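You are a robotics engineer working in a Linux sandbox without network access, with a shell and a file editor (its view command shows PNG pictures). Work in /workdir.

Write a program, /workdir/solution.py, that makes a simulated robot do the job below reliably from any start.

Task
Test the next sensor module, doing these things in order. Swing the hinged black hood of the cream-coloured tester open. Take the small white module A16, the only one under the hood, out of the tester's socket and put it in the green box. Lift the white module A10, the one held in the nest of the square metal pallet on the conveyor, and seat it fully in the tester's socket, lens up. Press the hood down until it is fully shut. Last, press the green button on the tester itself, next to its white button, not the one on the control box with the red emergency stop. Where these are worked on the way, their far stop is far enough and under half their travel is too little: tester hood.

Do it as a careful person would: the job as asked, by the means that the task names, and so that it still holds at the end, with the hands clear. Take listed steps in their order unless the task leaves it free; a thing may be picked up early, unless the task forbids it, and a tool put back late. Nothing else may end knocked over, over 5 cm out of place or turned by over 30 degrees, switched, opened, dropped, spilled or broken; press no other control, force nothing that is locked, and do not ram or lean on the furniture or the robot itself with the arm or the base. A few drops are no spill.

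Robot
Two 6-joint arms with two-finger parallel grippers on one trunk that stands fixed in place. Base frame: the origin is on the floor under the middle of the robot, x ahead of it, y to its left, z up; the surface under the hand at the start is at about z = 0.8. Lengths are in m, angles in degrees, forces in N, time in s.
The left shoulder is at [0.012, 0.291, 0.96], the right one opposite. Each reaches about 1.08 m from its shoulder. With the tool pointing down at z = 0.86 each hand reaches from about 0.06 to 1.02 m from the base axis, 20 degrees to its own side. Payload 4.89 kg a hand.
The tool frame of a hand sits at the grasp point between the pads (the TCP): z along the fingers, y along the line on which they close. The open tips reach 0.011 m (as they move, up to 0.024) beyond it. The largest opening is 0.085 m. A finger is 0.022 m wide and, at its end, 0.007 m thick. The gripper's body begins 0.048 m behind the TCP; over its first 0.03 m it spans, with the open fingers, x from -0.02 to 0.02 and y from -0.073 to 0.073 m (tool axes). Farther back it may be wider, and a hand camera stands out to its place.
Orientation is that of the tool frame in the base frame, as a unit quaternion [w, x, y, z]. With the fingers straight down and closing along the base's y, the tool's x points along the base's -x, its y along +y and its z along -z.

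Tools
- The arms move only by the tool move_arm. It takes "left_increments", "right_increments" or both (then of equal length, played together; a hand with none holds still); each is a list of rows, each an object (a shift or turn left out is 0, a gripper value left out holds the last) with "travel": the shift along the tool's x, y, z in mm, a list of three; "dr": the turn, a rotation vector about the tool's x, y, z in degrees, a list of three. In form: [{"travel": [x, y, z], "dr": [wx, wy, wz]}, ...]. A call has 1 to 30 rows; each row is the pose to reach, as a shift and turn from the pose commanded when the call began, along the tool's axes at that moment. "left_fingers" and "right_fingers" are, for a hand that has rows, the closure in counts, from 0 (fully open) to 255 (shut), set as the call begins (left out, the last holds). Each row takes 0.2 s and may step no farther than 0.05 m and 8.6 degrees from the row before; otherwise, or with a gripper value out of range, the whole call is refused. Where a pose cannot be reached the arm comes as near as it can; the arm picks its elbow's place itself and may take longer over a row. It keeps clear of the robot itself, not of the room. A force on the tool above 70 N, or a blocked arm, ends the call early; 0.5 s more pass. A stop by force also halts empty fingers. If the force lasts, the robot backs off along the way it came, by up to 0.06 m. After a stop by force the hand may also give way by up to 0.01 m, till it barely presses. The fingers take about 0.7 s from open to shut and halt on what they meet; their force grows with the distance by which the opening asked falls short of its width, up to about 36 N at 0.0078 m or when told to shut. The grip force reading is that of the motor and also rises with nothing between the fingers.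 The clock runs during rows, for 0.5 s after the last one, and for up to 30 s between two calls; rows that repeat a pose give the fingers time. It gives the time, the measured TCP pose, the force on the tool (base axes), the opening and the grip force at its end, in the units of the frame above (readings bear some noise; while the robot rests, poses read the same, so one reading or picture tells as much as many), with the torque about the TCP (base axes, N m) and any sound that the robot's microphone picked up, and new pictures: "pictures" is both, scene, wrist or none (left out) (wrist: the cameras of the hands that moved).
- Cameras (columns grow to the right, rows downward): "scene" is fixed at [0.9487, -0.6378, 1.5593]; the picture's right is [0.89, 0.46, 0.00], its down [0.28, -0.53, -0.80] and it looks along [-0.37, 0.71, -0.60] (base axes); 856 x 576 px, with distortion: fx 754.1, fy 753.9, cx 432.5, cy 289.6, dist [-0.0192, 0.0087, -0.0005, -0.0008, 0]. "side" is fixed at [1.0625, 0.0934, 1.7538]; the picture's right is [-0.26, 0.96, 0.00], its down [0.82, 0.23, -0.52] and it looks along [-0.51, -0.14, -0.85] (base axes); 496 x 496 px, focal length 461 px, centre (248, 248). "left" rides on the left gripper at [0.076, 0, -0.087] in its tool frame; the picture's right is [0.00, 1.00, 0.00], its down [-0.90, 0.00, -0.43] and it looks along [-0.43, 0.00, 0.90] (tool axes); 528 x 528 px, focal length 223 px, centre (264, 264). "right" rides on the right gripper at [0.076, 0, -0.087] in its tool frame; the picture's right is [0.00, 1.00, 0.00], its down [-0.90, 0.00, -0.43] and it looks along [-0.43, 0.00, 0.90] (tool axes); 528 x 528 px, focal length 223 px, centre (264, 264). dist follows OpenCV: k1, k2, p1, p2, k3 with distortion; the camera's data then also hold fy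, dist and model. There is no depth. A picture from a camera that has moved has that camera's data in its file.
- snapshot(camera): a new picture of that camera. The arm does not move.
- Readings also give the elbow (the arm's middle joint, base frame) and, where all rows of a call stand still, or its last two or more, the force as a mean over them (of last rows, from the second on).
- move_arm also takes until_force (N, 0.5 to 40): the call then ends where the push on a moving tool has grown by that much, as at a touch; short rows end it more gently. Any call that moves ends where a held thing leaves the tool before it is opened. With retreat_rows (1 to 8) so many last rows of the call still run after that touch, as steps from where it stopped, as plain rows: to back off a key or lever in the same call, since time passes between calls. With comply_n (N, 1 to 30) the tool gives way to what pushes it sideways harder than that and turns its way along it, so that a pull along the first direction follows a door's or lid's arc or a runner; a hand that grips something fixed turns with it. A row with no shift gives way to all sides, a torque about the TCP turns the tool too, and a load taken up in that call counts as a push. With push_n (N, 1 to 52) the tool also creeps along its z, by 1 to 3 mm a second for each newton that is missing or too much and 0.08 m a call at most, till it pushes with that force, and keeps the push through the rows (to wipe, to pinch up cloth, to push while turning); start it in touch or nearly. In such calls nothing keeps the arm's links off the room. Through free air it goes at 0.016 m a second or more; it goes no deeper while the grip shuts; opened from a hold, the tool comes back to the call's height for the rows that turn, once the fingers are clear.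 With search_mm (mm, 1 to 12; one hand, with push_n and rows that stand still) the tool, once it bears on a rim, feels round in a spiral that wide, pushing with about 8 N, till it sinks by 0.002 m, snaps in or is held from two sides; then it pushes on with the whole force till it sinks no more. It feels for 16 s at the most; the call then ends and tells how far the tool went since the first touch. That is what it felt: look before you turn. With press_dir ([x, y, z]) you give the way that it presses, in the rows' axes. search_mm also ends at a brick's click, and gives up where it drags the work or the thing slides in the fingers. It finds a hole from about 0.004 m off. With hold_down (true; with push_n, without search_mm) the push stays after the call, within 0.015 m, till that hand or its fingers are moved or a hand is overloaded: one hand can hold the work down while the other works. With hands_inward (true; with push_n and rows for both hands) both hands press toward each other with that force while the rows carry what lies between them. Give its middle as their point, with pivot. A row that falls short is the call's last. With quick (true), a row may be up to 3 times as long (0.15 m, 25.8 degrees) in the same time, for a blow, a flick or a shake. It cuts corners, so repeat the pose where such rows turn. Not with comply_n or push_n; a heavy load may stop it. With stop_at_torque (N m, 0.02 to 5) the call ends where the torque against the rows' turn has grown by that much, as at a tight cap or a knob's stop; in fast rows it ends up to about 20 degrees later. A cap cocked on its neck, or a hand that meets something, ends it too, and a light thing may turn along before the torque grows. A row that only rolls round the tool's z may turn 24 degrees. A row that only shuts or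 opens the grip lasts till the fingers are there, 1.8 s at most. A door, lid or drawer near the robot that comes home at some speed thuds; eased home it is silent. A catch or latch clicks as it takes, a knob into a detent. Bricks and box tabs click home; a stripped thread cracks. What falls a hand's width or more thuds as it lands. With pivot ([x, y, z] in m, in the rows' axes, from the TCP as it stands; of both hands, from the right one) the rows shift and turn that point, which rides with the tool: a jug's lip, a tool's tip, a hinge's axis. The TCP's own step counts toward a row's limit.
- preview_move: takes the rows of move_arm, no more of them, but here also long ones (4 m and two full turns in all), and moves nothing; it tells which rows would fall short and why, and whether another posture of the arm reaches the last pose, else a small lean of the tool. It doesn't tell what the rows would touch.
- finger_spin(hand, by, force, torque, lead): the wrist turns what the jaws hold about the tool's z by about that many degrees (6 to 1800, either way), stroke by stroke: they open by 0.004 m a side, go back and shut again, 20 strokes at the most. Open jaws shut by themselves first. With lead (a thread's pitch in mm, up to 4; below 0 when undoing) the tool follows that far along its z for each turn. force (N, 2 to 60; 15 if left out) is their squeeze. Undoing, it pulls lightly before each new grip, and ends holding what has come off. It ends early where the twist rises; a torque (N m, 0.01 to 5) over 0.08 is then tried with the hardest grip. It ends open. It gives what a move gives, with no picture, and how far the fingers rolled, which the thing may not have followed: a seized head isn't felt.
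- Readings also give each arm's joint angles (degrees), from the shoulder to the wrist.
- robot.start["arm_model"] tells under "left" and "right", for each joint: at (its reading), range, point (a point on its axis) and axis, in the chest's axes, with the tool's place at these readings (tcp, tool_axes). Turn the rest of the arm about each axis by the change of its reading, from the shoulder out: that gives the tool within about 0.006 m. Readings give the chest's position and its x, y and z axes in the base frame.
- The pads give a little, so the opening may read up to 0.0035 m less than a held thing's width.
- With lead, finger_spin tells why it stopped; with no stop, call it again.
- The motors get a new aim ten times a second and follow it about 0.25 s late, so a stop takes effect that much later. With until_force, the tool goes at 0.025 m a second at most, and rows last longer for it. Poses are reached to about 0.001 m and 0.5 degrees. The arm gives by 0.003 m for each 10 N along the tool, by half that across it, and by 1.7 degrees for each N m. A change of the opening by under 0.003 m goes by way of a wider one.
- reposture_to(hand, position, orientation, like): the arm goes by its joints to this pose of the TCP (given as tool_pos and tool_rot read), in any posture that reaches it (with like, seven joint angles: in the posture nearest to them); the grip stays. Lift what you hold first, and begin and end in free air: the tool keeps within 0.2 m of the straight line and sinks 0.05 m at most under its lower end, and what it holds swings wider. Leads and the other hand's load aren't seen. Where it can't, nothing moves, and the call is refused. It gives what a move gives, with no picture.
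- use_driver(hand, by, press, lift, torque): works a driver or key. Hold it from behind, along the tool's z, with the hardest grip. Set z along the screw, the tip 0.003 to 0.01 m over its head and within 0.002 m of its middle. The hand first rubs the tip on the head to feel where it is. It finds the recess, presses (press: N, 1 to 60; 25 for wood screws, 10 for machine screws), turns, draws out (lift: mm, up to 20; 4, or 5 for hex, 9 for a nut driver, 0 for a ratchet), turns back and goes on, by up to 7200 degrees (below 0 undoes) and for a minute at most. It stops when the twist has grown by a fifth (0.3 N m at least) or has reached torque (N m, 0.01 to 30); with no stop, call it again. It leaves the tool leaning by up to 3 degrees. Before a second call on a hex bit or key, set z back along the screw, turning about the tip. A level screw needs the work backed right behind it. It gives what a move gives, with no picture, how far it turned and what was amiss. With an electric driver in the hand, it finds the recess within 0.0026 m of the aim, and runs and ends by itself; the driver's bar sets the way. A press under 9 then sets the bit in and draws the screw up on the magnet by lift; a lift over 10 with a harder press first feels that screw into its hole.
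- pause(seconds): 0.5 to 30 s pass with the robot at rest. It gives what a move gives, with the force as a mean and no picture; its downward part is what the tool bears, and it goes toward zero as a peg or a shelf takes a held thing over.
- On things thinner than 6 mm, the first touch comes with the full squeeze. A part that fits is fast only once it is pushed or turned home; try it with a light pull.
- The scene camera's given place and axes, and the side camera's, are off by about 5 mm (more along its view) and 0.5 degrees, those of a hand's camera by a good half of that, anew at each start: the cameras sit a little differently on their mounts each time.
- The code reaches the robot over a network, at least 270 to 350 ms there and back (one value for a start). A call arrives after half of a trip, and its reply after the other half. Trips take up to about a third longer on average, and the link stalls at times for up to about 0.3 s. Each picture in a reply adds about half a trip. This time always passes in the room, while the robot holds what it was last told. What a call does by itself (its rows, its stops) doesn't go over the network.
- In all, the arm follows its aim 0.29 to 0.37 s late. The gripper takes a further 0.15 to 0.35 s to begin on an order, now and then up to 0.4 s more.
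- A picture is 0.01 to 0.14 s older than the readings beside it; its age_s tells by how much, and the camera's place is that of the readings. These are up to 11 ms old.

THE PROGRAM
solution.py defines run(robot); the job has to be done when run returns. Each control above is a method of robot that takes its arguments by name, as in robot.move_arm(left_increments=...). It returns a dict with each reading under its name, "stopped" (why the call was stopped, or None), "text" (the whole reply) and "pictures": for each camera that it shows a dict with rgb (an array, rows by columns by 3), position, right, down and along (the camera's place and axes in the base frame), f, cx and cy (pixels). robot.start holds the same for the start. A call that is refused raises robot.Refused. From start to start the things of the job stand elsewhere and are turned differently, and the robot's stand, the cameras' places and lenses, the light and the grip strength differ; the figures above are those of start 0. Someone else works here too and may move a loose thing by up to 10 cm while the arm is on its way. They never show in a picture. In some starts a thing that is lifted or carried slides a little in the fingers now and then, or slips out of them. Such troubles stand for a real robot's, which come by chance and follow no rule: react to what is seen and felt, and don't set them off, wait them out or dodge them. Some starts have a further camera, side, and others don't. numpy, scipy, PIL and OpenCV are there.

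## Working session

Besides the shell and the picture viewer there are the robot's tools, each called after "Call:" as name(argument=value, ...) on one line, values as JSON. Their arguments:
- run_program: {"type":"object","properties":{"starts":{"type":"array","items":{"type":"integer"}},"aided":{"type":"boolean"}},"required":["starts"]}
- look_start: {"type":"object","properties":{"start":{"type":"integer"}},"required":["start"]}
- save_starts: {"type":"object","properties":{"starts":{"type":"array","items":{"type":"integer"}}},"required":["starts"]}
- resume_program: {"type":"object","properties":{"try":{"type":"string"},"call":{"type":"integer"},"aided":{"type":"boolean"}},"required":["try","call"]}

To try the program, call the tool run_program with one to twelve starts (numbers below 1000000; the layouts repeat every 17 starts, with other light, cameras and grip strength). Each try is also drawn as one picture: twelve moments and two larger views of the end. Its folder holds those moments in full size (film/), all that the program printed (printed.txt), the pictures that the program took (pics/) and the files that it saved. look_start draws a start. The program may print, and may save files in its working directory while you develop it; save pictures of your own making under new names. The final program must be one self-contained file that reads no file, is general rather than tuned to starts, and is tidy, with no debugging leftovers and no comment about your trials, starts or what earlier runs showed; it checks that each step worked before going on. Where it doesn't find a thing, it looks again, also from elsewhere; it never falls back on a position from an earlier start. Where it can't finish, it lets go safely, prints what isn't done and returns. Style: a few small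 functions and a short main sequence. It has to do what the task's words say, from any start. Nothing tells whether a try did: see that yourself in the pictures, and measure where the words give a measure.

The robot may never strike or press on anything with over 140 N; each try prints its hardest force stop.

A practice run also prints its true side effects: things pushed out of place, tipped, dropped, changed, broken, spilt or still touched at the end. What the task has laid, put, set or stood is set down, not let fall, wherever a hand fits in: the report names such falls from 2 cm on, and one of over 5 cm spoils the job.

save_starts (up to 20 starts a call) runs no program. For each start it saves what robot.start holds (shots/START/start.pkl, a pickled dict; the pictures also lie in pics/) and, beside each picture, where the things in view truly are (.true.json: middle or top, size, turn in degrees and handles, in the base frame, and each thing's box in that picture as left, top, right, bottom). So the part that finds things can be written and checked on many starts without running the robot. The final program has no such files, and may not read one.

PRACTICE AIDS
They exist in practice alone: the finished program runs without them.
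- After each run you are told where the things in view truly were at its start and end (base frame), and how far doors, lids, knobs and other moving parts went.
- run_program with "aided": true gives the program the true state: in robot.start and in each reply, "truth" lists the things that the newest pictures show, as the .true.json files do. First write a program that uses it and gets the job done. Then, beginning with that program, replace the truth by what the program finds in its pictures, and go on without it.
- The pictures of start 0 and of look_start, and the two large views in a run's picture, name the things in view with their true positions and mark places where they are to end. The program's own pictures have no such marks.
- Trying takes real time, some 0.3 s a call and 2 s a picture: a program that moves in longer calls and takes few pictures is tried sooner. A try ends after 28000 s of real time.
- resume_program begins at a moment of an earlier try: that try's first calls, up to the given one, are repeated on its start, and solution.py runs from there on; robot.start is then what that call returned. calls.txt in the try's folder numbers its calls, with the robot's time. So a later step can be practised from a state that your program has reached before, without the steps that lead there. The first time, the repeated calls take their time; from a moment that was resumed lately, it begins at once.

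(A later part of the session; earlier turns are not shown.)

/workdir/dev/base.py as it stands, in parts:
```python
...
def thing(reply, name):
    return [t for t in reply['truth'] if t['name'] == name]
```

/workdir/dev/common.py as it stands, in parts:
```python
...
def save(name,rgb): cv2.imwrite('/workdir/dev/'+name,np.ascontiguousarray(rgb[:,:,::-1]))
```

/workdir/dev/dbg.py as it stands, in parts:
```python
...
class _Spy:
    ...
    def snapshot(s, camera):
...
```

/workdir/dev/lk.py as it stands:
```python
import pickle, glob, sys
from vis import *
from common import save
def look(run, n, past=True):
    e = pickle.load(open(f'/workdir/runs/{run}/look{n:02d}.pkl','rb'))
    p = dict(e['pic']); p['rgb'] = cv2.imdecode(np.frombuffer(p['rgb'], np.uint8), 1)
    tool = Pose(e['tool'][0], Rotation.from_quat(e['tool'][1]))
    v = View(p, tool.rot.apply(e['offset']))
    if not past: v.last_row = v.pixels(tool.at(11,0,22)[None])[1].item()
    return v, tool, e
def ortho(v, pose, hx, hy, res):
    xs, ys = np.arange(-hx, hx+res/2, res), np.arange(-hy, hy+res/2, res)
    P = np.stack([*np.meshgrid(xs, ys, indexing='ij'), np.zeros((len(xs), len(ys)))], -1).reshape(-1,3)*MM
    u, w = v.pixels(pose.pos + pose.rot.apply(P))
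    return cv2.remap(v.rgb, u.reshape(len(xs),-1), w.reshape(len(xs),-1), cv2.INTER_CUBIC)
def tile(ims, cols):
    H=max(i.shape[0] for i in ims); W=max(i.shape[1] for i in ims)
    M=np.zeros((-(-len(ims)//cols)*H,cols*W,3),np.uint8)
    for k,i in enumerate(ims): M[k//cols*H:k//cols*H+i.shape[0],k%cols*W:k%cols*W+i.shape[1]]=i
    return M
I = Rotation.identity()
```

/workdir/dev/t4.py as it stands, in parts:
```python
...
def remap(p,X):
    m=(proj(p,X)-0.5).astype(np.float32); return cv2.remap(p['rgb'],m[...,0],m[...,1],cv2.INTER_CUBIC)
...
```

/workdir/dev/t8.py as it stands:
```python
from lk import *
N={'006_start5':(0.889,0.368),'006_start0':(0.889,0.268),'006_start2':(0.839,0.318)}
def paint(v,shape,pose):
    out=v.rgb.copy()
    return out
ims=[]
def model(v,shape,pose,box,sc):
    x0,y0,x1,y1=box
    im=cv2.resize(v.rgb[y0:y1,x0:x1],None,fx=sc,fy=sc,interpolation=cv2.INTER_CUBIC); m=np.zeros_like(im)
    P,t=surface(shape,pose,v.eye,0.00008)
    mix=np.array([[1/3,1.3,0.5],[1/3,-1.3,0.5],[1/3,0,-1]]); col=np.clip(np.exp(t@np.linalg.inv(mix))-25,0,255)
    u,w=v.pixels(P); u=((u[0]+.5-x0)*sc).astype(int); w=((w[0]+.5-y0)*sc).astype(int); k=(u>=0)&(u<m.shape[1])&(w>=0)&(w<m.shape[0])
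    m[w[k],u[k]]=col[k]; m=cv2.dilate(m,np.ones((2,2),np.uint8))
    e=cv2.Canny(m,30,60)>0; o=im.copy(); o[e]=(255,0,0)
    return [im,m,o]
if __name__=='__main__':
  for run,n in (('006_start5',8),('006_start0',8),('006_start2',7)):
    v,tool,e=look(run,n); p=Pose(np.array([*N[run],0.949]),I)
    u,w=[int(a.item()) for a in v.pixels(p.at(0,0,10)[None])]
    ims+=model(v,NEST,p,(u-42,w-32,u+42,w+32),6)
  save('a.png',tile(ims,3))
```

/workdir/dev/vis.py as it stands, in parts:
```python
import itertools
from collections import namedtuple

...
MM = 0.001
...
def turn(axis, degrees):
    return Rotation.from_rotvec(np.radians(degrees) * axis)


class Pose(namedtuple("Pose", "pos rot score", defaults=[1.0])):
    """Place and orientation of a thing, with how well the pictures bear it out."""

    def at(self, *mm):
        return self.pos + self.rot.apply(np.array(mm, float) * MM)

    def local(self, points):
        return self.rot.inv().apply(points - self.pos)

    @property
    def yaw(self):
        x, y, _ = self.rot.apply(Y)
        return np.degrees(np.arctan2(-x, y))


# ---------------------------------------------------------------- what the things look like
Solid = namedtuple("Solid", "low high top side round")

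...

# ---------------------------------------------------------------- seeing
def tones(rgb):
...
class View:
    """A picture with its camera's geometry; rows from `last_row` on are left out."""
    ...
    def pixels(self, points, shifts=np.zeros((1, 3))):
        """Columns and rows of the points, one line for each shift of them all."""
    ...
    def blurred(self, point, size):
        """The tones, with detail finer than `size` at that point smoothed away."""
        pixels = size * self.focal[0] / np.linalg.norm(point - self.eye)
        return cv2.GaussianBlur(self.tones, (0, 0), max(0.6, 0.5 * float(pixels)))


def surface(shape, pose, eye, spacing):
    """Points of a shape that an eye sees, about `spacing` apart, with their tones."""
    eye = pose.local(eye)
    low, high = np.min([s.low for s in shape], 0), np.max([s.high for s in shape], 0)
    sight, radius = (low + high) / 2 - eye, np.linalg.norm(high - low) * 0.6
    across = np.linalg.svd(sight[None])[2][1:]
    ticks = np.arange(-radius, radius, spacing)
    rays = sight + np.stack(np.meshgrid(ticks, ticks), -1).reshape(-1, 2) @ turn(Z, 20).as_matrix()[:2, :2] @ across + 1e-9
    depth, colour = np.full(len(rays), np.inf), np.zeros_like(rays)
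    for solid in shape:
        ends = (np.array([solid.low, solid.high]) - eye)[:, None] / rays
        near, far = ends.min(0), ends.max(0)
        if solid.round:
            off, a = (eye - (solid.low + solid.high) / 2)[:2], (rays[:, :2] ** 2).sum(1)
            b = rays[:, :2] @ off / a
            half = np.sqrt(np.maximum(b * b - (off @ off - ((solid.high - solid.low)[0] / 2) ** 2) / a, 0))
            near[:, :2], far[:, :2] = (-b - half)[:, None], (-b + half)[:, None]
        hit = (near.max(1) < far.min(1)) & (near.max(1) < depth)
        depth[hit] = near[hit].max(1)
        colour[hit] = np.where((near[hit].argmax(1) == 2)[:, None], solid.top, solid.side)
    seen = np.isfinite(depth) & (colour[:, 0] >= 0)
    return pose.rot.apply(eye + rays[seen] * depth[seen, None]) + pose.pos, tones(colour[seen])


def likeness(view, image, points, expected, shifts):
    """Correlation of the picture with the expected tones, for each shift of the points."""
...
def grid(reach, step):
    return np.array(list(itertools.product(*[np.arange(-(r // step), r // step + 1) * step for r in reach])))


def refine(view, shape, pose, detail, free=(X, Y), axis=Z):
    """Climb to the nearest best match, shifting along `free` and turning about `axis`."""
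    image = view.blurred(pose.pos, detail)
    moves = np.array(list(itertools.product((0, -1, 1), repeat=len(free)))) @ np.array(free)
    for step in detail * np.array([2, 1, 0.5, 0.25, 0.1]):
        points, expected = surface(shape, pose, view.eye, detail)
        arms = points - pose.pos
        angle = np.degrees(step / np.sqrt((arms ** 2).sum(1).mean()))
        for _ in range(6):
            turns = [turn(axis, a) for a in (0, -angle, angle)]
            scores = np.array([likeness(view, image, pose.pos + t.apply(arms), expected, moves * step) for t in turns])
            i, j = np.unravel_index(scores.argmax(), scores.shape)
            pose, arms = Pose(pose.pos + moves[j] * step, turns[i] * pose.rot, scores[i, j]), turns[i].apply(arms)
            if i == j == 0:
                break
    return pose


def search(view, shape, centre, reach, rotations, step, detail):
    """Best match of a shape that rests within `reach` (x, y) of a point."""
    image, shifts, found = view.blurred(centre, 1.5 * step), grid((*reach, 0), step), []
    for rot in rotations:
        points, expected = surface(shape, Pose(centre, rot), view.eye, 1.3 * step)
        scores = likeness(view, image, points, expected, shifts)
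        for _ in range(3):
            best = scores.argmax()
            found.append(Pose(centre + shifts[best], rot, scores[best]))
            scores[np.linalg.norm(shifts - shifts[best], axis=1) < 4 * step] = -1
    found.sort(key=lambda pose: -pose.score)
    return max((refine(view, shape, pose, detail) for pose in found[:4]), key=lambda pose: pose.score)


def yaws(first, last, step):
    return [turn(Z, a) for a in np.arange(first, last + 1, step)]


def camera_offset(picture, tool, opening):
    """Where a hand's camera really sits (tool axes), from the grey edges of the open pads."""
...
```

View /workdir/dev/a.png

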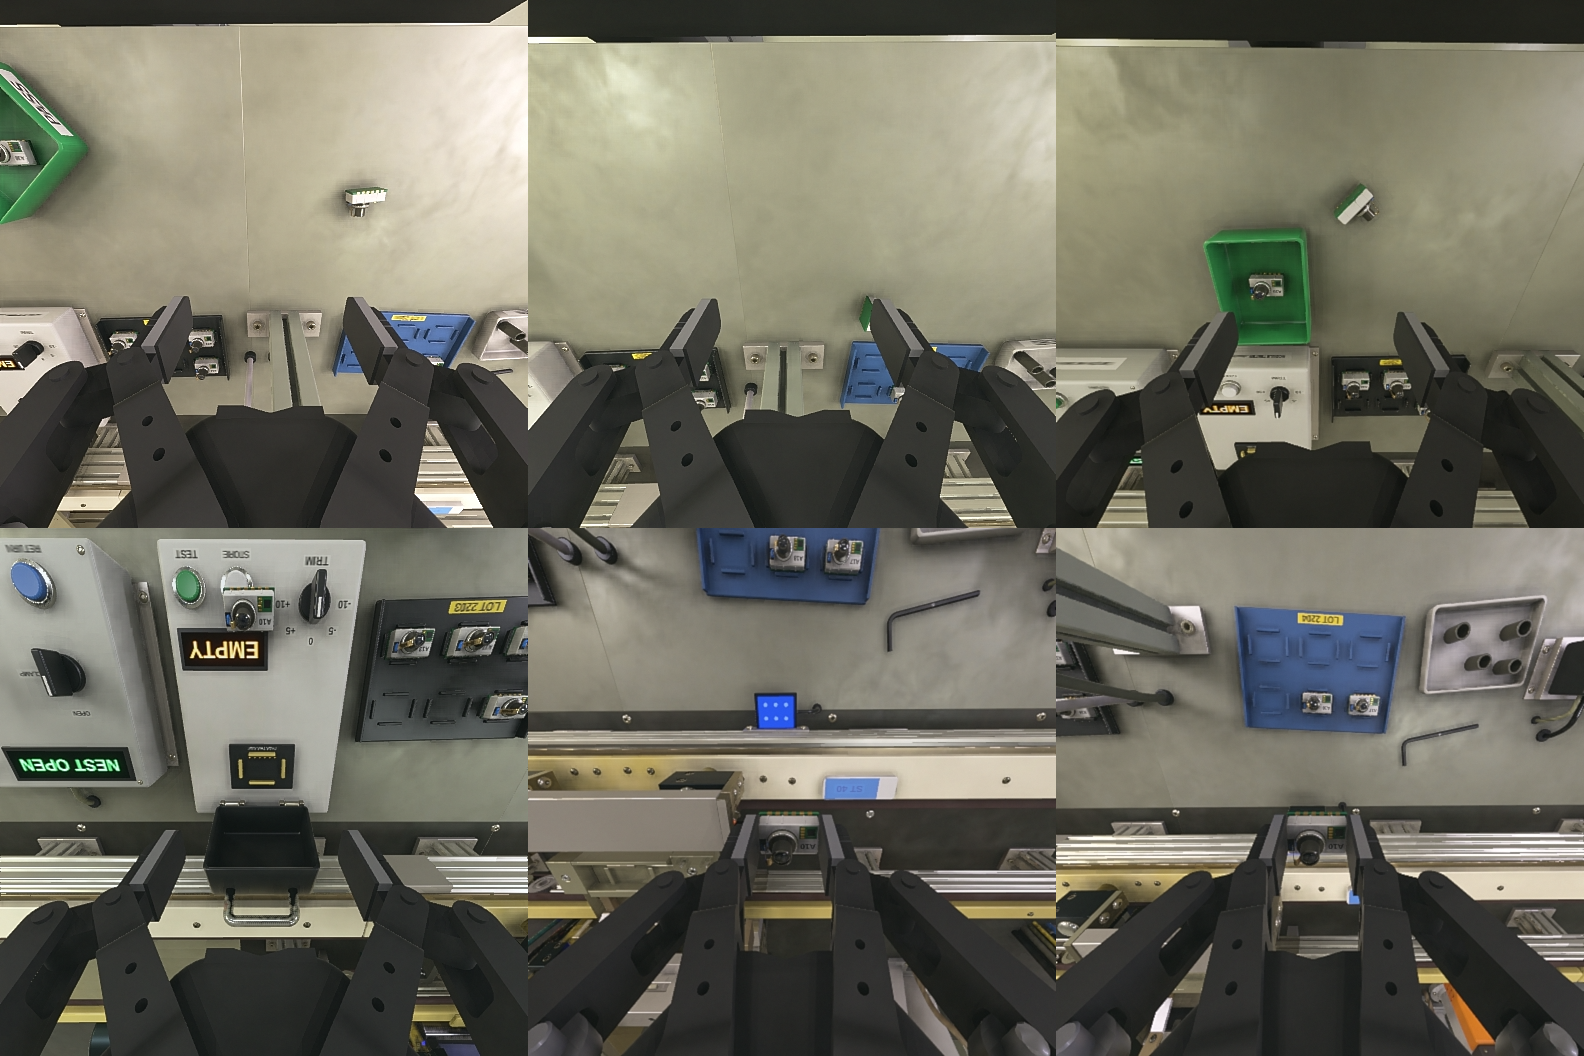

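```bash
cd /workdir/dev; cp vis.py vis_old.py; python3 - <<'E'
s=open('vis.py').read()
a=s.index('Solid = namedtuple'); b=s.index('# ---------------------------------------------------------------- seeing')
shapes='''# Shapes are lists of blocks and studs, in mm. The tester's origin is the middle of its socket's top,
# the box's is on the bench, and the others have theirs in the middle of the module that they hold.
Solid = namedtuple("Solid", "low high top side kind")


def block(x0, x1, y0, y1, z0, z1, top, side=None, kind="block"):
    return Solid(np.array([x0, y0, z0]) * MM, np.array([x1, y1, z1]) * MM, top, side or top, kind)


def stud(x, y, radius, z0, z1, top, side=None):
    return block(x - radius, x + radius, y - radius, y + radius, z0, z1, top, side, "stud")


BENCH, CREAM, BLACK, STEEL = (130, 130, 112), (190, 186, 178), (36, 38, 38), (125, 122, 110)
BRASS, GREEN, WHITE, OLIVE = (165, 145, 75), (35, 110, 55), (165, 160, 160), (120, 116, 90)
RIM, SHADE = (160, 156, 125), (70, 68, 50)
MODULE = [
    block(-11, 11, -17, 17, -13, -11.4, (40, 80, 45)),
    block(-11.2, -9.6, -12, 13, -13, -11.3, (100, 85, 45)),
    block(-9.6, 10.2, -16.5, 16.5, -11.4, -2.2, WHITE, (120, 116, 112)),
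    block(-8, -0.2, 6, 15.5, -3, -2.1, (35, 75, 45)),
    block(-7.5, -0.7, 6.3, 8.3, -3, -2, (120, 115, 55)),
    block(-6, -1.6, 9.8, 14.3, -3, -1.7, BLACK),
    block(3.7, 6.5, 6.5, 14.5, -3, -2.1, (110, 108, 108)),
    block(-0.5, 7, -16, -12.7, -3, -0.5, (40, 70, 130), (30, 40, 70)),
    stud(0, -3.7, 8, -3, 0.5, (130, 126, 120), WHITE),
    stud(0, -3.7, 7, 0, 3, (55, 52, 46)),
    stud(0, -3.7, 5, 3, 13.5, (45, 45, 48), (55, 52, 46)),
]
SHUT_TESTER = [
    block(-176, 52, -80, 80, -45, -44, BENCH),
    block(-156, 52, -68.5, 68.5, -44, -4, CREAM, (150, 146, 138)),
    block(-107, -80, -62, 5.5, -4, -2, (32, 26, 22)),
    block(-99, -87.5, -55, -2, -3, -1.9, (130, 105, 60)),
    stud(-130, -50, 11, -4, 0, STEEL),
    stud(-130, -50, 8, 0, 3, (40, 135, 70)),
    stud(-130, -17, 11, -4, 0, STEEL),
    stud(-130, -17, 8, 0, 3, CREAM),
    stud(-122, 37, 11, -4, 4, BLACK),
    block(-134, -110, 34, 40, 4, 14, BLACK),
    block(-33, 33, -43, 43, -4, 39, (48, 50, 52), BLACK),
    block(-62.5, -55.5, -28, 28, 24.5, 31.5, STEEL),
    block(-59, -33, -29.5, -22.5, 24.5, 31.5, STEEL),
    block(-59, -33, 22.5, 29.5, 24.5, 31.5, STEEL),
]
SOCKET = [
    block(-30, 28, -38, 38, -18, -17, CREAM),
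    block(-21.3, 21.3, -29.3, 29.3, -17, -13, BLACK),
    block(-16, -12.3, -12.5, 12.5, -13, -10, BRASS),
    block(12.3, 16, -12.5, 12.5, -13, -10, BRASS),
    block(-9.5, 9.5, -22, -18.5, -13, -10, BRASS),
    block(-9.5, 9.5, 18.5, 22, -13, -10, BRASS),
]
NEST = MODULE + [
    block(-24, -20, -30, 30, -13, -4, RIM),
    block(-20, -8.5, -30, 30, -14, -13, (62, 60, 45)),
    block(-8.5, 13, -30, 30, -14, -13, (105, 105, 78)),
    block(12.5, 20, -30, 30, -13, -4, (125, 125, 95), (80, 78, 58)),
]
PALLET = MODULE + [
    block(-40, 75, -90, 100, -73, -72, BLACK),
    block(-45, 75, -65, 75, -43, -29, OLIVE),
    block(-24, 20, -60, 77, -29, -13, (100, 96, 72)),
    block(-24, -19, -60, 77, -13, -4, RIM, SHADE),
    block(12, 20, -39, 42, -13, -4, RIM, SHADE),
    block(-24, 12, -60, -39, -13, -4, RIM, SHADE),
    block(-24, 12, 42, 77, -13, -4, RIM, SHADE),
    block(-95, -46, -68, 100, -8, 7, (215, 208, 200), OLIVE),
    block(-90, -55, -110, -76, -38, -13, BLACK),
    stud(52, 16, 8, -29, 1, (55, 52, 45)),
]
BOX = [
    block(-62, 62, -78, 78, -1, 0, BENCH),
    block(-42, 42, -57.5, 57.5, 0, 2, GREEN),
    block(-42, -40, -57.5, 57.5, 0, 34, GREEN),
    block(40, 42, -57.5, 57.5, 0, 34, GREEN),
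    block(-42, 42, -57.5, -55.5, 0, 34, GREEN),
    block(-42, 42, 55.5, 57.5, 0, 34, GREEN),
]


'''
s=s[:a]+shapes+s[b:]
s=s.replace('if solid.round:','if solid.kind == "stud":')
s=s.replace('''        hit = (near.max(1) < far.min(1)) & (near.max(1) < depth)
        depth[hit] = near[hit].max(1)
        colour[hit] = np.where((near[hit].argmax(1) == 2)[:, None], solid.top, solid.side)
    seen = np.isfinite(depth) & (colour[:, 0] >= 0)
''','''        meet = far.min(1) if solid.kind == "backdrop" else near.max(1)
        hit = (near.max(1) < far.min(1)) & (meet < depth)
        depth[hit] = meet[hit]
        colour[hit] = np.where((near[hit].argmax(1) == upward)[:, None], solid.top, solid.side)
    seen = np.isfinite(depth)
''')
s=s.replace('''    eye = pose.local(eye)
''','''    eye, upward = pose.local(eye), np.abs(pose.rot.inv().apply(Z)).argmax()
''')
a=s.index('def refine('); b=s.index('def search(')
s=s[:a]+'''def refine(views, shape, pose, detail, free=(X, Y), axes=(Z,)):
    """Climb to the nearest best match in the views, shifting along `free` and turning about `axes`."""
    images = [view.blurred(pose.pos, detail) for view in views]
    moves = np.array(list(itertools.product((0, -1, 1), repeat=len(free)))) @ np.array(free)
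    for step in detail * np.array([2, 1, 1, 0.5, 0.25, 0.1]):
        seen = [surface(shape, pose, view.eye, detail) for view in views]
        seen = [(pose.local(points), expected) for points, expected in seen]
        angle = np.degrees(step / np.sqrt((seen[0][0] ** 2).sum(1).mean()))
        turns = [turn(Z, 0)] + [turn(axis, a) for axis in axes for a in (-angle, angle)]
        for _ in range(6):
            scores = np.mean([[likeness(view, image, pose.pos + (t * pose.rot).apply(arms), expected, moves * step) for t in turns]
                              for view, image, (arms, expected) in zip(views, images, seen)], axis=0)
            i, j = np.unravel_index(scores.argmax(), scores.shape)
            pose = Pose(pose.pos + moves[j] * step, turns[i] * pose.rot, scores[i, j])
            if i == j == 0:
                break
    return pose


'''+s[b:]
s=s.replace('''def search(view, shape, centre, reach, rotations, step, detail):''','''def search(view, shape, centre, reach, rotations, step, detail, axes=(Z,)):''')
s=s.replace('refine(view, shape, pose, detail) for pose','refine([view], shape, pose, detail, axes=axes) for pose')
open('vis.py','w').write(s)
E
cat > t12.py <<'E'
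from lk import *
import time
from t8 import model
RESTS=[t*r for r in [turn(Y,a) for a in (0,30,-30,90,-90,130,-130)]+[turn(X,a) for a in (90,-90,145,-145)] for t in yaws(0,330,30)]
def loose(view,point):
    ring=point+0.035*np.array([t.apply(X) for t in yaws(0,350,10)])
    return MODULE+[block(-18,18,-24,24,-20,20,tuple(np.median(cv2.remap(view.rgb,*view.pixels(ring),cv2.INTER_LINEAR)[0],0)),kind="backdrop")]
if __name__=='__main__':
  ims=[]
  for run,ns,c in (('007_start3',(20,21),(0.331,0.424,0.811)),('008_start13',(16,17),(0.301,0.11,0.811)),('008_start14',(20,21),(0.51,-0.063,0.857)),('008_start1',(8,9),(0.431,-0.258,0.814))):
    for n in ns:
        v,tool,e=look(run,n); c=np.array(c)
        t0=time.time(); g=c+[0.006,-0.005,0.001]; sh=loose(v,g)
        p=search(v,sh,g,(0.015,0.015),RESTS,0.002,0.0009,(X,Y,Z))
        lens=p.rot.apply(Z)
        print(run,n,((p.pos-c)/MM).round(1),'yaw %.0f tilt %.0f score %.2f'%(p.yaw,np.degrees(np.arccos(lens[2])),p.score),lens.round(2),[(t['yaw'],t['tilt']) for t in e['truth'] if t['name']=='sensor module' and np.linalg.norm(t['centre']-c)<0.003],'%.1fs'%(time.time()-t0))
        u,w=[int(a.item()) for a in v.pixels(p.pos[None])]
        ims+=model(v,sh,p,(max(0,u-40),max(0,w-36),u+40,w+36),3)
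  save('a.png',tile(ims,6))
E
python3 t12.py
```

```text
007_start3 20 [-0.1 -5.   1. ] yaw 7 tilt 83 score 0.56 [0.99 0.11 0.12] [(-85.0, 90)] 1.2s
007_start3 21 [  4.  -12.1   1. ] yaw 123 tilt 10 score 0.49 [-0.   -0.17  0.99] [(-85.0, 90)] 1.2s
008_start13 16 [ 1.5 -1.7  1. ] yaw -133 tilt 90 score 0.72 [0.68 0.74 0.01] [(138.0, 90)] 1.2s
008_start13 17 [ 1.8 -1.7  1. ] yaw -132 tilt 89 score 0.70 [0.68 0.74 0.02] [(138.0, 90)] 1.3s
008_start14 20 [7.9 5.5 1. ] yaw -10 tilt 146 score 0.37 [ 0.07  0.56 -0.83] [(-89.0, 29)] 1.4s
008_start14 21 [13.5  3.7  1. ] yaw 93 tilt 23 score 0.39 [-0.14  0.36  0.92] [(-89.0, 29)] 1.3s
008_start1 8 [-0.9 -0.8  1. ] yaw 1 tilt 3 score 0.64 [-0.05 -0.    1.  ] [(-90.0, 0)] 1.4s
008_start1 9 [-0.2 -0.9  1. ] yaw 2 tilt 1 score 0.68 [-0.02 -0.01  1.  ] [(-90.0, 0)] 1.4s
```

View /workdir/dev/a.png

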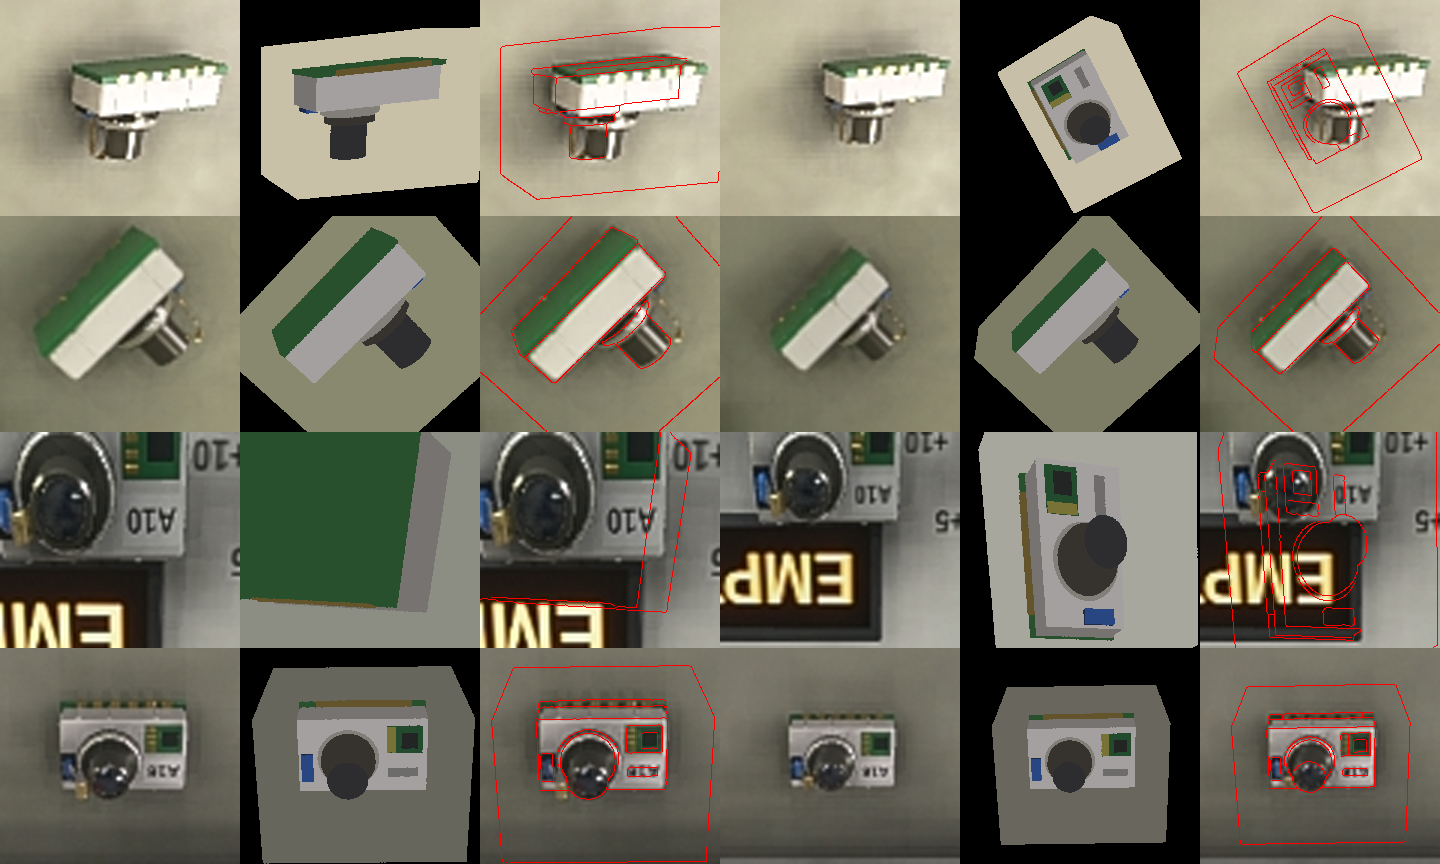

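```bash
cd /workdir/dev; cat > main3.py <<'E'


def find(name, least, views, shape, *where):
    """Search one view after another until the shape matches at least that well."""
    for view in views:
        pose = search(view, shape, *where)
        if pose.score >= least:
            return pose
    raise Unfinished(f"{name} is not to be seen")


def wording(view, tester):
    """The tester's display as it reads now."""
    points = tester.at(-93.5, -28, -2) + tester.rot.apply(grid((7, 28, 0), 0.5) * MM)
    return points, cv2.remap(view.blurred(points[0], 0.0015), *view.pixels(points), cv2.INTER_LINEAR)[0]


def shows(view, word):
    points, expected = word
    return likeness(view, view.blurred(points[0], 0.0015), points, expected, grid((3, 3, 0), 0.5) * MM).max() > 0.8


def resting_places(tester):
    """Where the middle of a loose module may be: on the bench, the tester or the conveyor."""
    x, y, _ = (grid((370, 450, 0), 5) + (-70, 250, 0)).T
    z = np.select([x > 108, (x > -156) & (x < 52) & (np.abs(y) < 69)], [105, 9], -32)
    return tester.pos + tester.rot.apply(np.stack([x, y, z], 1) * MM)


def changes(before, after, places):
    """Up to three of the places at which two pictures from one spot differ, the strongest first."""
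    old, new = (cv2.GaussianBlur(view.tones, (0, 0), 1) for view in (before, after))
    new -= np.median(new - old, axis=(0, 1))
    slack = np.ones((5, 5), np.uint8)
    change = np.maximum(np.maximum(new - cv2.dilate(old, slack), cv2.erode(old, slack) - new), 0).sum(2)
    strength = cv2.remap(cv2.GaussianBlur(change, (0, 0), 6), *after.pixels(places), cv2.INTER_LINEAR)[0]
    for _ in range(3):
        if strength.max() > 0.05:
            place = places[strength.argmax()]
            strength[np.linalg.norm(places - place, axis=1) < 0.04] = 0
            yield place


def loose_module(view, guess):
    tilts = [turn(Y, a) for a in (0, 30, -30, 90, -90, 130, -130)] + [turn(X, a) for a in (90, -90, 145, -145)]
    return search(view, LOOSE, guess, (0.016, 0.016), [yaw * tilt for tilt in tilts for yaw in yaws(0, 330, 30)],
                  0.002, 0.0009, (X, Y, Z))


LOOSE = MODULE + [block(-14, 14, -20, 20, -16, 16, BENCH, kind="backdrop")]

# ---------------------------------------------------------------- moving
FULL_OPEN = 0.0852
MODULE_SIZE = np.array([20.5, 34, 26.5]) * MM


class Unfinished(Exception):
    """A step could not be done; the message says why."""


class Lost(Exception):
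    """The module is not in the fingers, though it should be."""


def above(point, yaw=0.0, lean=0.0, spin=0.0):
    """Tool pose at a point, fingers down, its body leaning by `lean` towards the heading `yaw`."""
    return Pose(np.array(point, float), turn(Z, yaw) * turn(Y, lean) * turn(Z, spin) * turn(Y, 180))


def over(thing, x, y, z):
    return above(thing.at(x, y, z), thing.yaw)


def wrap(degrees):
    return (degrees + 180) % 360 - 180


class Hand:
    """An arm with its gripper and camera; `load` is the pose of the held module in the tool's frame."""

    def __init__(self, robot, side):
        self.robot, self.side, self.reply, self.load = robot, side, robot.start, None
        self.offset, _ = camera_offset(robot.start["pictures"][side], self.tool, self.opening)
        self.aim = self.tool

    @property
    def tool(self):
        w, x, y, z = self.reply[f"{self.side}_tool_rot"]
        return Pose(np.array(self.reply[f"{self.side}_tool_pos"], float), Rotation.from_quat([x, y, z, w]))

    @property
    def opening(self):
        return self.reply[f"{self.side}_opening"]

    @property
    def module(self):
        return Pose(self.tool.at(*self.load.pos / MM), self.tool.rot * self.load.rot)

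    def play(self, poses, width=None, **options):
        """One call of the arm, a row for each pose; True if it ended at a touch."""
        options[f"{self.side}_increments"] = [
            {"travel": (self.aim.local(p.pos) / MM).tolist(),
             "dr": np.degrees((self.aim.rot.inv() * p.rot).as_rotvec()).tolist()} for p in poses]
        if width is not None:
            options[f"{self.side}_fingers"] = int(round(255 * (1 - width / FULL_OPEN)))
        self.reply = self.robot.move_arm(**options)
        stopped = self.reply["stopped"] or ""
        self.aim = self.tool if stopped else poses[-1]
        if self.load and (self.opening < 0.005 or "left the tool" in stopped):
            raise Lost
        if stopped and "until_force" not in options:
            raise Unfinished(stopped)
        return bool(stopped)

    def move(self, *way, step=0.03, **options):
        """Go through the poses on straight lines; True if that ended at a touch."""
        poses, last = [], self.aim
        for pose in way:
            swing = np.degrees((last.rot.inv() * pose.rot).magnitude())
            count = int(max(1, np.ceil(np.linalg.norm(pose.pos - last.pos) / step), np.ceil(swing / 7)))
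            blend = Slerp([0, 1], Rotation.concatenate([last.rot, pose.rot]))
            poses += [Pose(last.pos + (pose.pos - last.pos) * t, blend(t)) for t in np.arange(1, count + 1) / count]
            last = pose
        poses += [last] * 2
        return any(self.play(poses[i:i + 30], **options) for i in range(0, len(poses), 30))

    def touch(self, pose, force=5, step=0.003):
        return self.move(pose, step=step, until_force=force)

    def settle(self, pose, **options):
        """Go to a pose in free air and take out what the arm misses it by."""
        for _ in range(3):
            self.move(pose, **options)
            if np.linalg.norm(self.tool.pos - pose.pos) < 0.7 * MM:
                return
            self.aim = Pose(self.tool.pos, self.aim.rot)

    def rise(self, mm):
        self.move(self.aim.raised(mm), step=0.012)

    def fingers(self, width):
        self.play([self.aim] * 4, width)

    def release(self):
        self.load = None
        self.fingers(min(FULL_OPEN, self.opening + 0.01))
        self.rise(45)

    def look(self, clear_from=22):
        """A picture of the hand's camera, without the rows from `clear_from` mm along the fingers back."""
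        reply = self.robot.snapshot(camera=self.side)
        view = View(reply["pictures"][self.side], self.tool.rot.apply(self.offset))
        view.last_row = view.pixels(self.tool.at(11, 0, clear_from)[None])[1].item()
        return view

    def views(self, *poses, clear_from=22):
        for pose in poses:
            self.move(pose)
            yield self.look(clear_from)

    def sight_load(self, direction):
        """Measure the held module's place along one direction; gives how far it was off."""
        seen = refine([self.look(-20)], MODULE, self.module, 0.0007, (direction,), ())
        shift = np.linalg.norm(seen.pos - self.module.pos)
        self.load = Pose(self.tool.local(seen.pos), self.load.rot)
        return shift


class Route:
    """A line of stops (mm from the socket) between which a hand can travel safely."""

    def __init__(self, hand, tester, stops):
        self.hand, self.tester, self.before = hand, tester, {}
        self.low = [over(tester, *stop) for stop in stops]
        self.high = [over(tester, x, y, max(z + 40, 155)) for x, y, z in stops]

    def distance(self, stop, point):
        return np.linalg.norm((self.low[stop].pos - point)[:2])

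    def nearest(self, point):
        return min(range(len(self.low)), key=lambda stop: self.distance(stop, point))

    def go(self, goal):
        """Go to a stop: low if the hand is loaded, else high and with open fingers."""
        here, stops = self.hand.aim, self.low if self.hand.load else self.high
        start = self.nearest(here.pos)
        way = stops[start:goal + 1] or stops[goal:start + 1][::-1]
        self.hand.move(here.raised(max(0, way[0].pos[2] - here.pos[2]) / MM), *way, width=None if self.hand.load else FULL_OPEN)

    def survey(self, *stops):
        """Keep a picture from these stops, against which a dropped module will stand out."""
        for stop in stops:
            self.go(stop)
            self.before[stop] = self.hand.look(-20)

    def sightings(self, near):
        """Poses of modules that were not there at the survey."""
        for stop in sorted(self.before, key=lambda stop: self.distance(stop, near)):
            self.go(stop)
            view = self.hand.look(-20)
            for place in changes(self.before[stop], view, resting_places(self.tester)):
                module = loose_module(view, place)
                if module.score > 0.4:
                    yield module

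    def recover(self):
        """Find the module that the hand has lost."""
        near = self.hand.aim.pos
        if self.hand.load and self.hand.opening > 0.005:
            put_down(self.hand)
        self.hand.load = None
        for rough in self.sightings(near):
            x, y, _ = self.tester.local(rough.pos) / MM
            if self.hand.side == "right" or not (-200 < x < 130 and 40 < y < 460):
                self.go(self.nearest(rough.pos))
                with contextlib.suppress(Lost):
                    return inspect(self.hand, rough.pos)
        raise Unfinished("the module is lost, or lies where the arm cannot get at it")


# ---------------------------------------------------------------- handling a module
def inspect(hand, guess):
    """The exact pose of the module near a point, from two close pictures."""
    hand.move(above(guess + (0, 0, max(0.07, hand.aim.pos[2] - guess[2]))), width=FULL_OPEN)
    first = next(hand.views(above(guess + (0, 0, 0.07)), clear_from=-20))
    rough = loose_module(first, guess)
    second = next(hand.views(above(rough.pos + (-0.045, 0, 0.07)), clear_from=-20))
    module = max((refine([first, second], LOOSE, pose, 0.0008, (X, Y, Z), (X, Y, Z))
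                  for pose in (rough, loose_module(second, rough.pos))), key=lambda pose: pose.score)
    if module.score < 0.45:
        raise Lost
    return module


def heading(module):
    """Yaw of the hand that takes a module squarely; a fallen one then has its lens towards the camera."""
    x, y, _ = module.rot.apply(Z)
    return module.yaw if module.tilt < 45 else np.degrees(np.arctan2(-y, -x))


def pick(hand, module, back=0):
    """Close the fingers on a module, `back` mm behind its middle; squarely, or else as there is room."""
    lowest = module.pos[2] - np.abs(module.rot.as_matrix()[2]) @ MODULE_SIZE / 2
    height = (module.at(0, 0, -7)[2] + lowest) / 2 + 0.024
    for yaw in wrap(heading(module) + np.array([0, 180, 90, -90])):
        if abs(yaw) > 100:
            continue
        grip = above((*module.at(-back, 0, 0)[:2], height), yaw)
        width = MODULE_SIZE[np.abs(module.rot.inv().apply(grip.rot.apply(Y))).argmax()]
        hand.settle(grip.raised(35), width=width + 0.012)
        hand.touch(grip, step=0.005)
        if hand.tool.pos[2] < height + 2 * MM:
            hand.fingers(0)
            if abs(hand.opening - width) < 1.5 * MM:
                hand.load = Pose(hand.tool.local(module.pos) * (1, 0, 1), hand.tool.rot.inv() * module.rot)
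                hand.sight_load(grip.rot.apply(X))
                return hand.rise(12)
            hand.fingers(width + 0.012)
        hand.rise(40)
    raise Lost


def put_down(hand):
    """Lower the load until it rests, and let go; gives where it lies."""
    hand.touch(Pose(np.array([*hand.aim.pos[:2], BENCH_HEIGHT + 0.02]), hand.aim.rot), 4, 0.004)
    place = hand.module.pos
    hand.release()
    return place


def has_slid(hand):
    return abs(hand.opening - MODULE_SIZE[1]) > 2 * MM or hand.sight_load(Z) > 2 * MM


def set_straight(route):
    """Lay a module that is held askew on the open bench, nearer to lens up and the right way round."""
    hand, spot = route.hand, route.low[BENCH_STOP]
    askew = wrap(heading(hand.module) - hand.tool.yaw)
    x, _, z = hand.load.rot.apply(Z)
    route.go(BENCH_STOP)
    if abs(askew) > 45:
        hand.move(above(spot.pos, -askew / 2))
    else:
        hand.move(above(spot.pos, 0, np.clip(np.degrees(np.arctan2(x, -z)), -30, 60)))
    place = put_down(hand)
    hand.move(spot.raised(30))
    return place


def carry_to_tester(route, box):
    """Bring the load in front of the socket; False if it has slid and is over a clear spot on the way."""
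    for stop in range(max(BENCH_STOP, route.nearest(route.hand.aim.pos)), len(route.low)):
        if stop in REST_STOPS and route.distance(stop, box.pos) > 0.11:
            route.go(stop)
            if has_slid(route.hand):
                return False
    return True


def seat(hand, socket, loaded):
    """Lower the module until it is in the socket, trying a little aside where it lands on a guide."""
    hand.move(over(socket, 0, 0, 37))
    for x, y in ((0, 0), (2, 0), (-2, 0), (0, 2), (0, -2)):
        square = over(socket, x, y, 0)
        goal = Pose(square.pos - square.rot.apply(hand.load.pos), square.rot)
        hand.settle(goal.raised(12))
        hand.touch(goal.raised(-6), 6, 0.002)
        hand.sight_load(Z)
        if hand.module.pos[2] < socket.pos[2] + 1.8 * MM and shows(hand.look(), loaded):
            break
    hand.release()


def is_seated(module, socket):
    return np.abs(socket.local(module.pos)).max() < 2.5 * MM and module.tilt < 5


def is_inside(module, box):
    return np.all(np.abs(box.local(module.pos)) < (0.035, 0.05, 0.03))


def handle(tester, angle, back=17):
    """Tool pose that holds the hood's handle with the hood open by that angle."""
    bar = tester.at(*(np.array([39, 0, 0]) + turn(Y, angle).apply([-98, 0, 28])))
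    tool = above(bar, tester.yaw, -15, 90)
    return Pose(tool.at(0, 0, -back), tool.rot)


def swing_hood(hand, tester, first, last):
    """Lead the hood by its handle from one angle to another; True if the handle was held all the way."""
    hand.move(over(tester, -20, 0, 150), handle(tester, first, 55), width=0.019)
    hand.touch(handle(tester, first), 8, 0.005)
    hand.fingers(0)
    if 0.005 < hand.opening < 0.011:
        hand.move(*[handle(tester, a) for a in first + (last - first) * np.sin(np.linspace(0, np.pi / 2, 26)[1:])])
    held = 0.005 < hand.opening < 0.011
    hand.fingers(0.018)
    hand.move(Pose(hand.aim.at(0, 0, -43), hand.aim.rot))
    hand.move(over(tester, -20, 0, 150))
    return held


def press(hand, tester, x, y, top, force):
    """Press with shut fingers on a spot of the tester; gives the height (mm) that the tips came down to."""
    hand.move(over(tester, x, y, 100), width=0)
    hand.settle(over(tester, x, y, top + 35))
    hand.touch(over(tester, x, y, top + 15), force, 0.002)
    reached = tester.local(hand.tool.at(0, 0, 24))[2] / MM
    hand.move(over(tester, x, y, 100))
    return reached


# ---------------------------------------------------------------- the job
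BENCH_HEIGHT = 0.8
UNLOAD_STOPS = [(-220, 30, 45), (-160, 0, 50), (0, 0, 50)]
LOAD_STOPS = [(170, 470, 175), (50, 520, 170), (0, 520, 70), (-150, 520, 45), (-310, 520, 35), (-310, 300, 35),
              (-290, 80, 35), (-220, 10, 50), (-52, 0, 50)]
BENCH_STOP, REST_STOPS = 4, (4, 5, 8)
ROUNDS = 15


def find_tester(robot, left, right):
    pictures = robot.start["pictures"]
    views = (View(pictures[name]) for name in ("scene", "side", "right") if name in pictures)
    rough = find("the tester", 0.5, views, SHUT_TESTER, np.array([0.62, -0.05, BENCH_HEIGHT + 0.044]), (0.24, 0.4),
                 yaws(-24, 24, 12), 0.008, 0.003)
    _, y, z = rough.local(left.tool.pos) / MM
    left.move(over(rough, -310, y, z), over(rough, -310, 520, 240))
    views = right.views(over(rough, -50, 0, 140), over(rough, 0, -40, 170), over(rough, -30, -80, 200))
    return find("the tester", 0.65, views, SHUT_TESTER, rough.pos, (0.04, 0.04), [rough.rot], 0.004, 0.0015)


def find_socket(hand, tester, shape):
    views = hand.views(over(tester, 0, 0, 70), over(tester, 10, 0, 100), over(tester, 10, -15, 80), clear_from=0)
    socket = find("the socket", 0.65, views, shape, tester.at(0, 0, 13), (0.012, 0.012), [tester.rot], 0.002, 0.0007)
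    return Pose(socket.pos, tester.rot)


def find_box(hand, guess, reach):
    spots = [guess + offset for offset in ((0, 0, 0), (0.05, 0, 0.07), (0.05, -0.08, 0.1), (-0.02, 0.05, 0.12))]
    return find("the green box", 0.55, hand.views(*map(above, spots)), BOX, np.array([*guess[:2], BENCH_HEIGHT]),
                (reach, reach), yaws(-90, 60, 30), 0.008, 0.002)


def open_hood(hand, tester):
    if not any(swing_hood(hand, tester, 0, 103) for _ in range(3)):
        raise Unfinished("the fingers do not keep hold of the hood's handle")


def box_module(hand, box):
    """Set the load down in the box, wherever that is by now; gives the box and the module's place."""
    for _ in range(4):
        hover = box.pos + 0.08 * Z
        box = find_box(hand, hover, 0.14)
        if np.linalg.norm((hand.aim.pos - box.pos)[:2]) < 0.008:
            break
    hand.move(above(box.pos + 0.08 * Z))
    return box, put_down(hand)


def unload(hand, tester, module):
    """Move the module from the socket to the green box; gives the box."""
    route = Route(hand, tester, UNLOAD_STOPS)
    route.go(0)
    box = find_box(hand, hand.aim.pos, 0.3)
    route.survey(0, 2)
    for _ in range(ROUNDS):
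        try:
            pick(hand, module)
            route.go(0)
            box, place = box_module(hand, box)
            module = inspect(hand, place)
        except Lost:
            module = route.recover()
        box = find_box(hand, box.pos + (0.03, 0, 0.12), 0.14)
        if is_inside(module, box):
            hand.move(over(tester, -200, 0, 155), over(tester, -120, -280, 200))
            return box
        hand.move(above(module.pos + 0.11 * Z))
    raise Unfinished("the module does not stay in the fingers")


def find_next_module(robot, hand, tester):
    pictures = robot.start["pictures"]
    views = itertools.chain((View(pictures[name]) for name in ("scene", "side") if name in pictures),
                            hand.views(over(tester, 220, 440, 215)))
    rough = find("the pallet", 0.5, views, PALLET, tester.at(260, 420, 118), (0.13, 0.2), [tester.rot], 0.005, 0.002)
    views = hand.views(over(rough, 0, 0, 72), over(rough, 10, 15, 80), over(rough, -10, -15, 62), clear_from=0)
    module = find("the module in the nest", 0.45, views, NEST, rough.pos, (0.03, 0.03), [tester.rot], 0.002, 0.0006)
    return Pose(module.pos, tester.rot)


def load(robot, hand, tester, box, loaded):
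    """Move the module from the pallet's nest into the socket."""
    route = Route(hand, tester, LOAD_STOPS)
    route.survey(5, 6, 8)
    socket = find_socket(hand, tester, SOCKET)
    route.survey(4, 2, 0)
    nest = module = find_next_module(robot, hand, tester)
    for _ in range(ROUNDS):
        try:
            pick(hand, module, 3 if np.linalg.norm(module.pos - nest.pos) < 0.005 else 0)
            if module.tilt > 10 or abs(wrap(heading(hand.module) - hand.tool.yaw)) > 45:
                module = inspect(hand, set_straight(route))
            elif not carry_to_tester(route, box):
                module = inspect(hand, put_down(hand))
            else:
                seat(hand, socket, loaded)
                module = inspect(hand, socket.pos)
        except Lost:
            module = route.recover()
        if is_seated(module, socket) and shows(hand.look(-20), loaded):
            return route.go(5)
    raise Unfinished("the module does not come to sit in the socket")


def shut_hood(hand, tester, ready):
    for _ in range(3):
        if swing_hood(hand, tester, 104, -1) or shows(hand.look(), ready):
            press(hand, tester, -22, 0, 39, 15)
            if shows(next(hand.views(over(tester, -60, 0, 100))), ready):
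                return
    raise Unfinished("the tester does not report the hood shut")


def start_test(hand, tester, ready):
    for force in (12, 18, 24):
        press(hand, tester, -130, -50, 3, force)
        if not shows(next(hand.views(over(tester, -60, 0, 130))), ready):
            return
    raise Unfinished("the tester does not react to its green button")


def let_go(hand):
    with contextlib.suppress(Unfinished, Lost, hand.robot.Refused):
        if hand.load:
            put_down(hand)
        else:
            hand.release()


def run(robot):
    left, right = Hand(robot, "left"), Hand(robot, "right")
    to_do = ["open the hood", "put A16 in the green box", "seat A10", "shut the hood", "press the green button"]
    try:
        tester = find_tester(robot, left, right)
        ready = wording(right.look(), tester)
        open_hood(right, tester)
        to_do.pop(0)
        tested = find_socket(right, tester, SOCKET + MODULE)
        loaded = wording(right.look(), tester)
        box = unload(right, tester, tested)
        to_do.pop(0)
        load(robot, left, tester, box, loaded)
        to_do.pop(0)
        shut_hood(right, tester, ready)
        to_do.pop(0)
        start_test(right, tester, ready)
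        print("The job is done.")
    except (Unfinished, robot.Refused) as reason:
        let_go(left)
        let_go(right)
        print(f"Stopped: {reason}. Not done: {', '.join(to_do)}.")
E
python3 - <<'E'
s=open('/workdir/dev/vis.py').read()
s=s.replace('import itertools\n','import contextlib\nimport itertools\n')
s=s.replace('''    @property
    def yaw(self):''','''    def raised(self, mm):
        return Pose(self.pos + mm * MM * Z, self.rot)

    @property
    def tilt(self):
        return np.degrees(np.arccos(np.clip(self.rot.apply(Z)[2], -1, 1)))

    @property
    def yaw(self):''')
open('/workdir/dev/vis.py','w').write(s)
E
python3 - <<'E'
import json
for t in json.load(open('/workdir/shots/0/pics/000_scene.true.json'))['things'][-4:]: print(t)
import sys; sys.path.insert(0,'/workdir/dev')
from lk import *
v,tool,e=look('008_start13',16)
print([t for t in e['truth'] if t['name']=='sensor module'])
E
```

```text
{'name': 'sensor module', 'centre': [0.568, 0.077, 0.819], 'size': [0.034, 0.022, 0.027], 'yaw': -89.0, 'tilt': 0, 'foot_top_z': [0.805, 0.832], 'box': [414, 361, 437, 385]}
{'name': 'sensor module', 'centre': [0.569, 0.023, 0.819], 'size': [0.034, 0.022, 0.027], 'yaw': -89.0, 'tilt': 0, 'foot_top_z': [0.805, 0.832], 'box': [396, 384, 421, 409]}
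{'name': 'trim dial', 'centre': [0.55, -0.068, 0.849], 'handles': [[0.55, -0.068, 0.855]], 'moves': 'turns', 'axis': [0.0, 0.0, -1.0], 'pivot': [0.55, -0.068, 0.84], 'now': 0.0, 'shut_open': [-90.0, 90.0], 'box': [351, 404, 370, 425]}
{'name': 'sensor module', 'centre': [0.621, 0.133, 0.819], 'size': [0.034, 0.022, 0.027], 'yaw': -89.0, 'tilt': 0, 'foot_top_z': [0.805, 0.832], 'box': [463, 350, 485, 373]}
[{'name': 'sensor module', 'centre': [0.378, 0.023, 0.818], 'size': [0.034, 0.022, 0.027], 'yaw': -90.0, 'tilt': 0, 'foot_top_z': [0.804, 0.831]}, {'name': 'sensor module', 'centre': [0.301, 0.11, 0.811], 'size': [0.034, 0.022, 0.027], 'yaw': 138.0, 'tilt': 90, 'foot_top_z': [0.8, 0.822]}, {'name': 'sensor module', 'centre': [0.519, 0.123, 0.819], 'size': [0.034, 0.022, 0.027], 'yaw': -89.0, 'tilt': 0, 'foot_top_z': [0.805, 0.832]}, {'name': 'sensor module', 'centre': [0.518, 0.177, 0.819], 'size': [0.034, 0.022, 0.027], 'yaw': -89.0, 'tilt': 0, 'foot_top_z': [0.805, 0.832]}]
```

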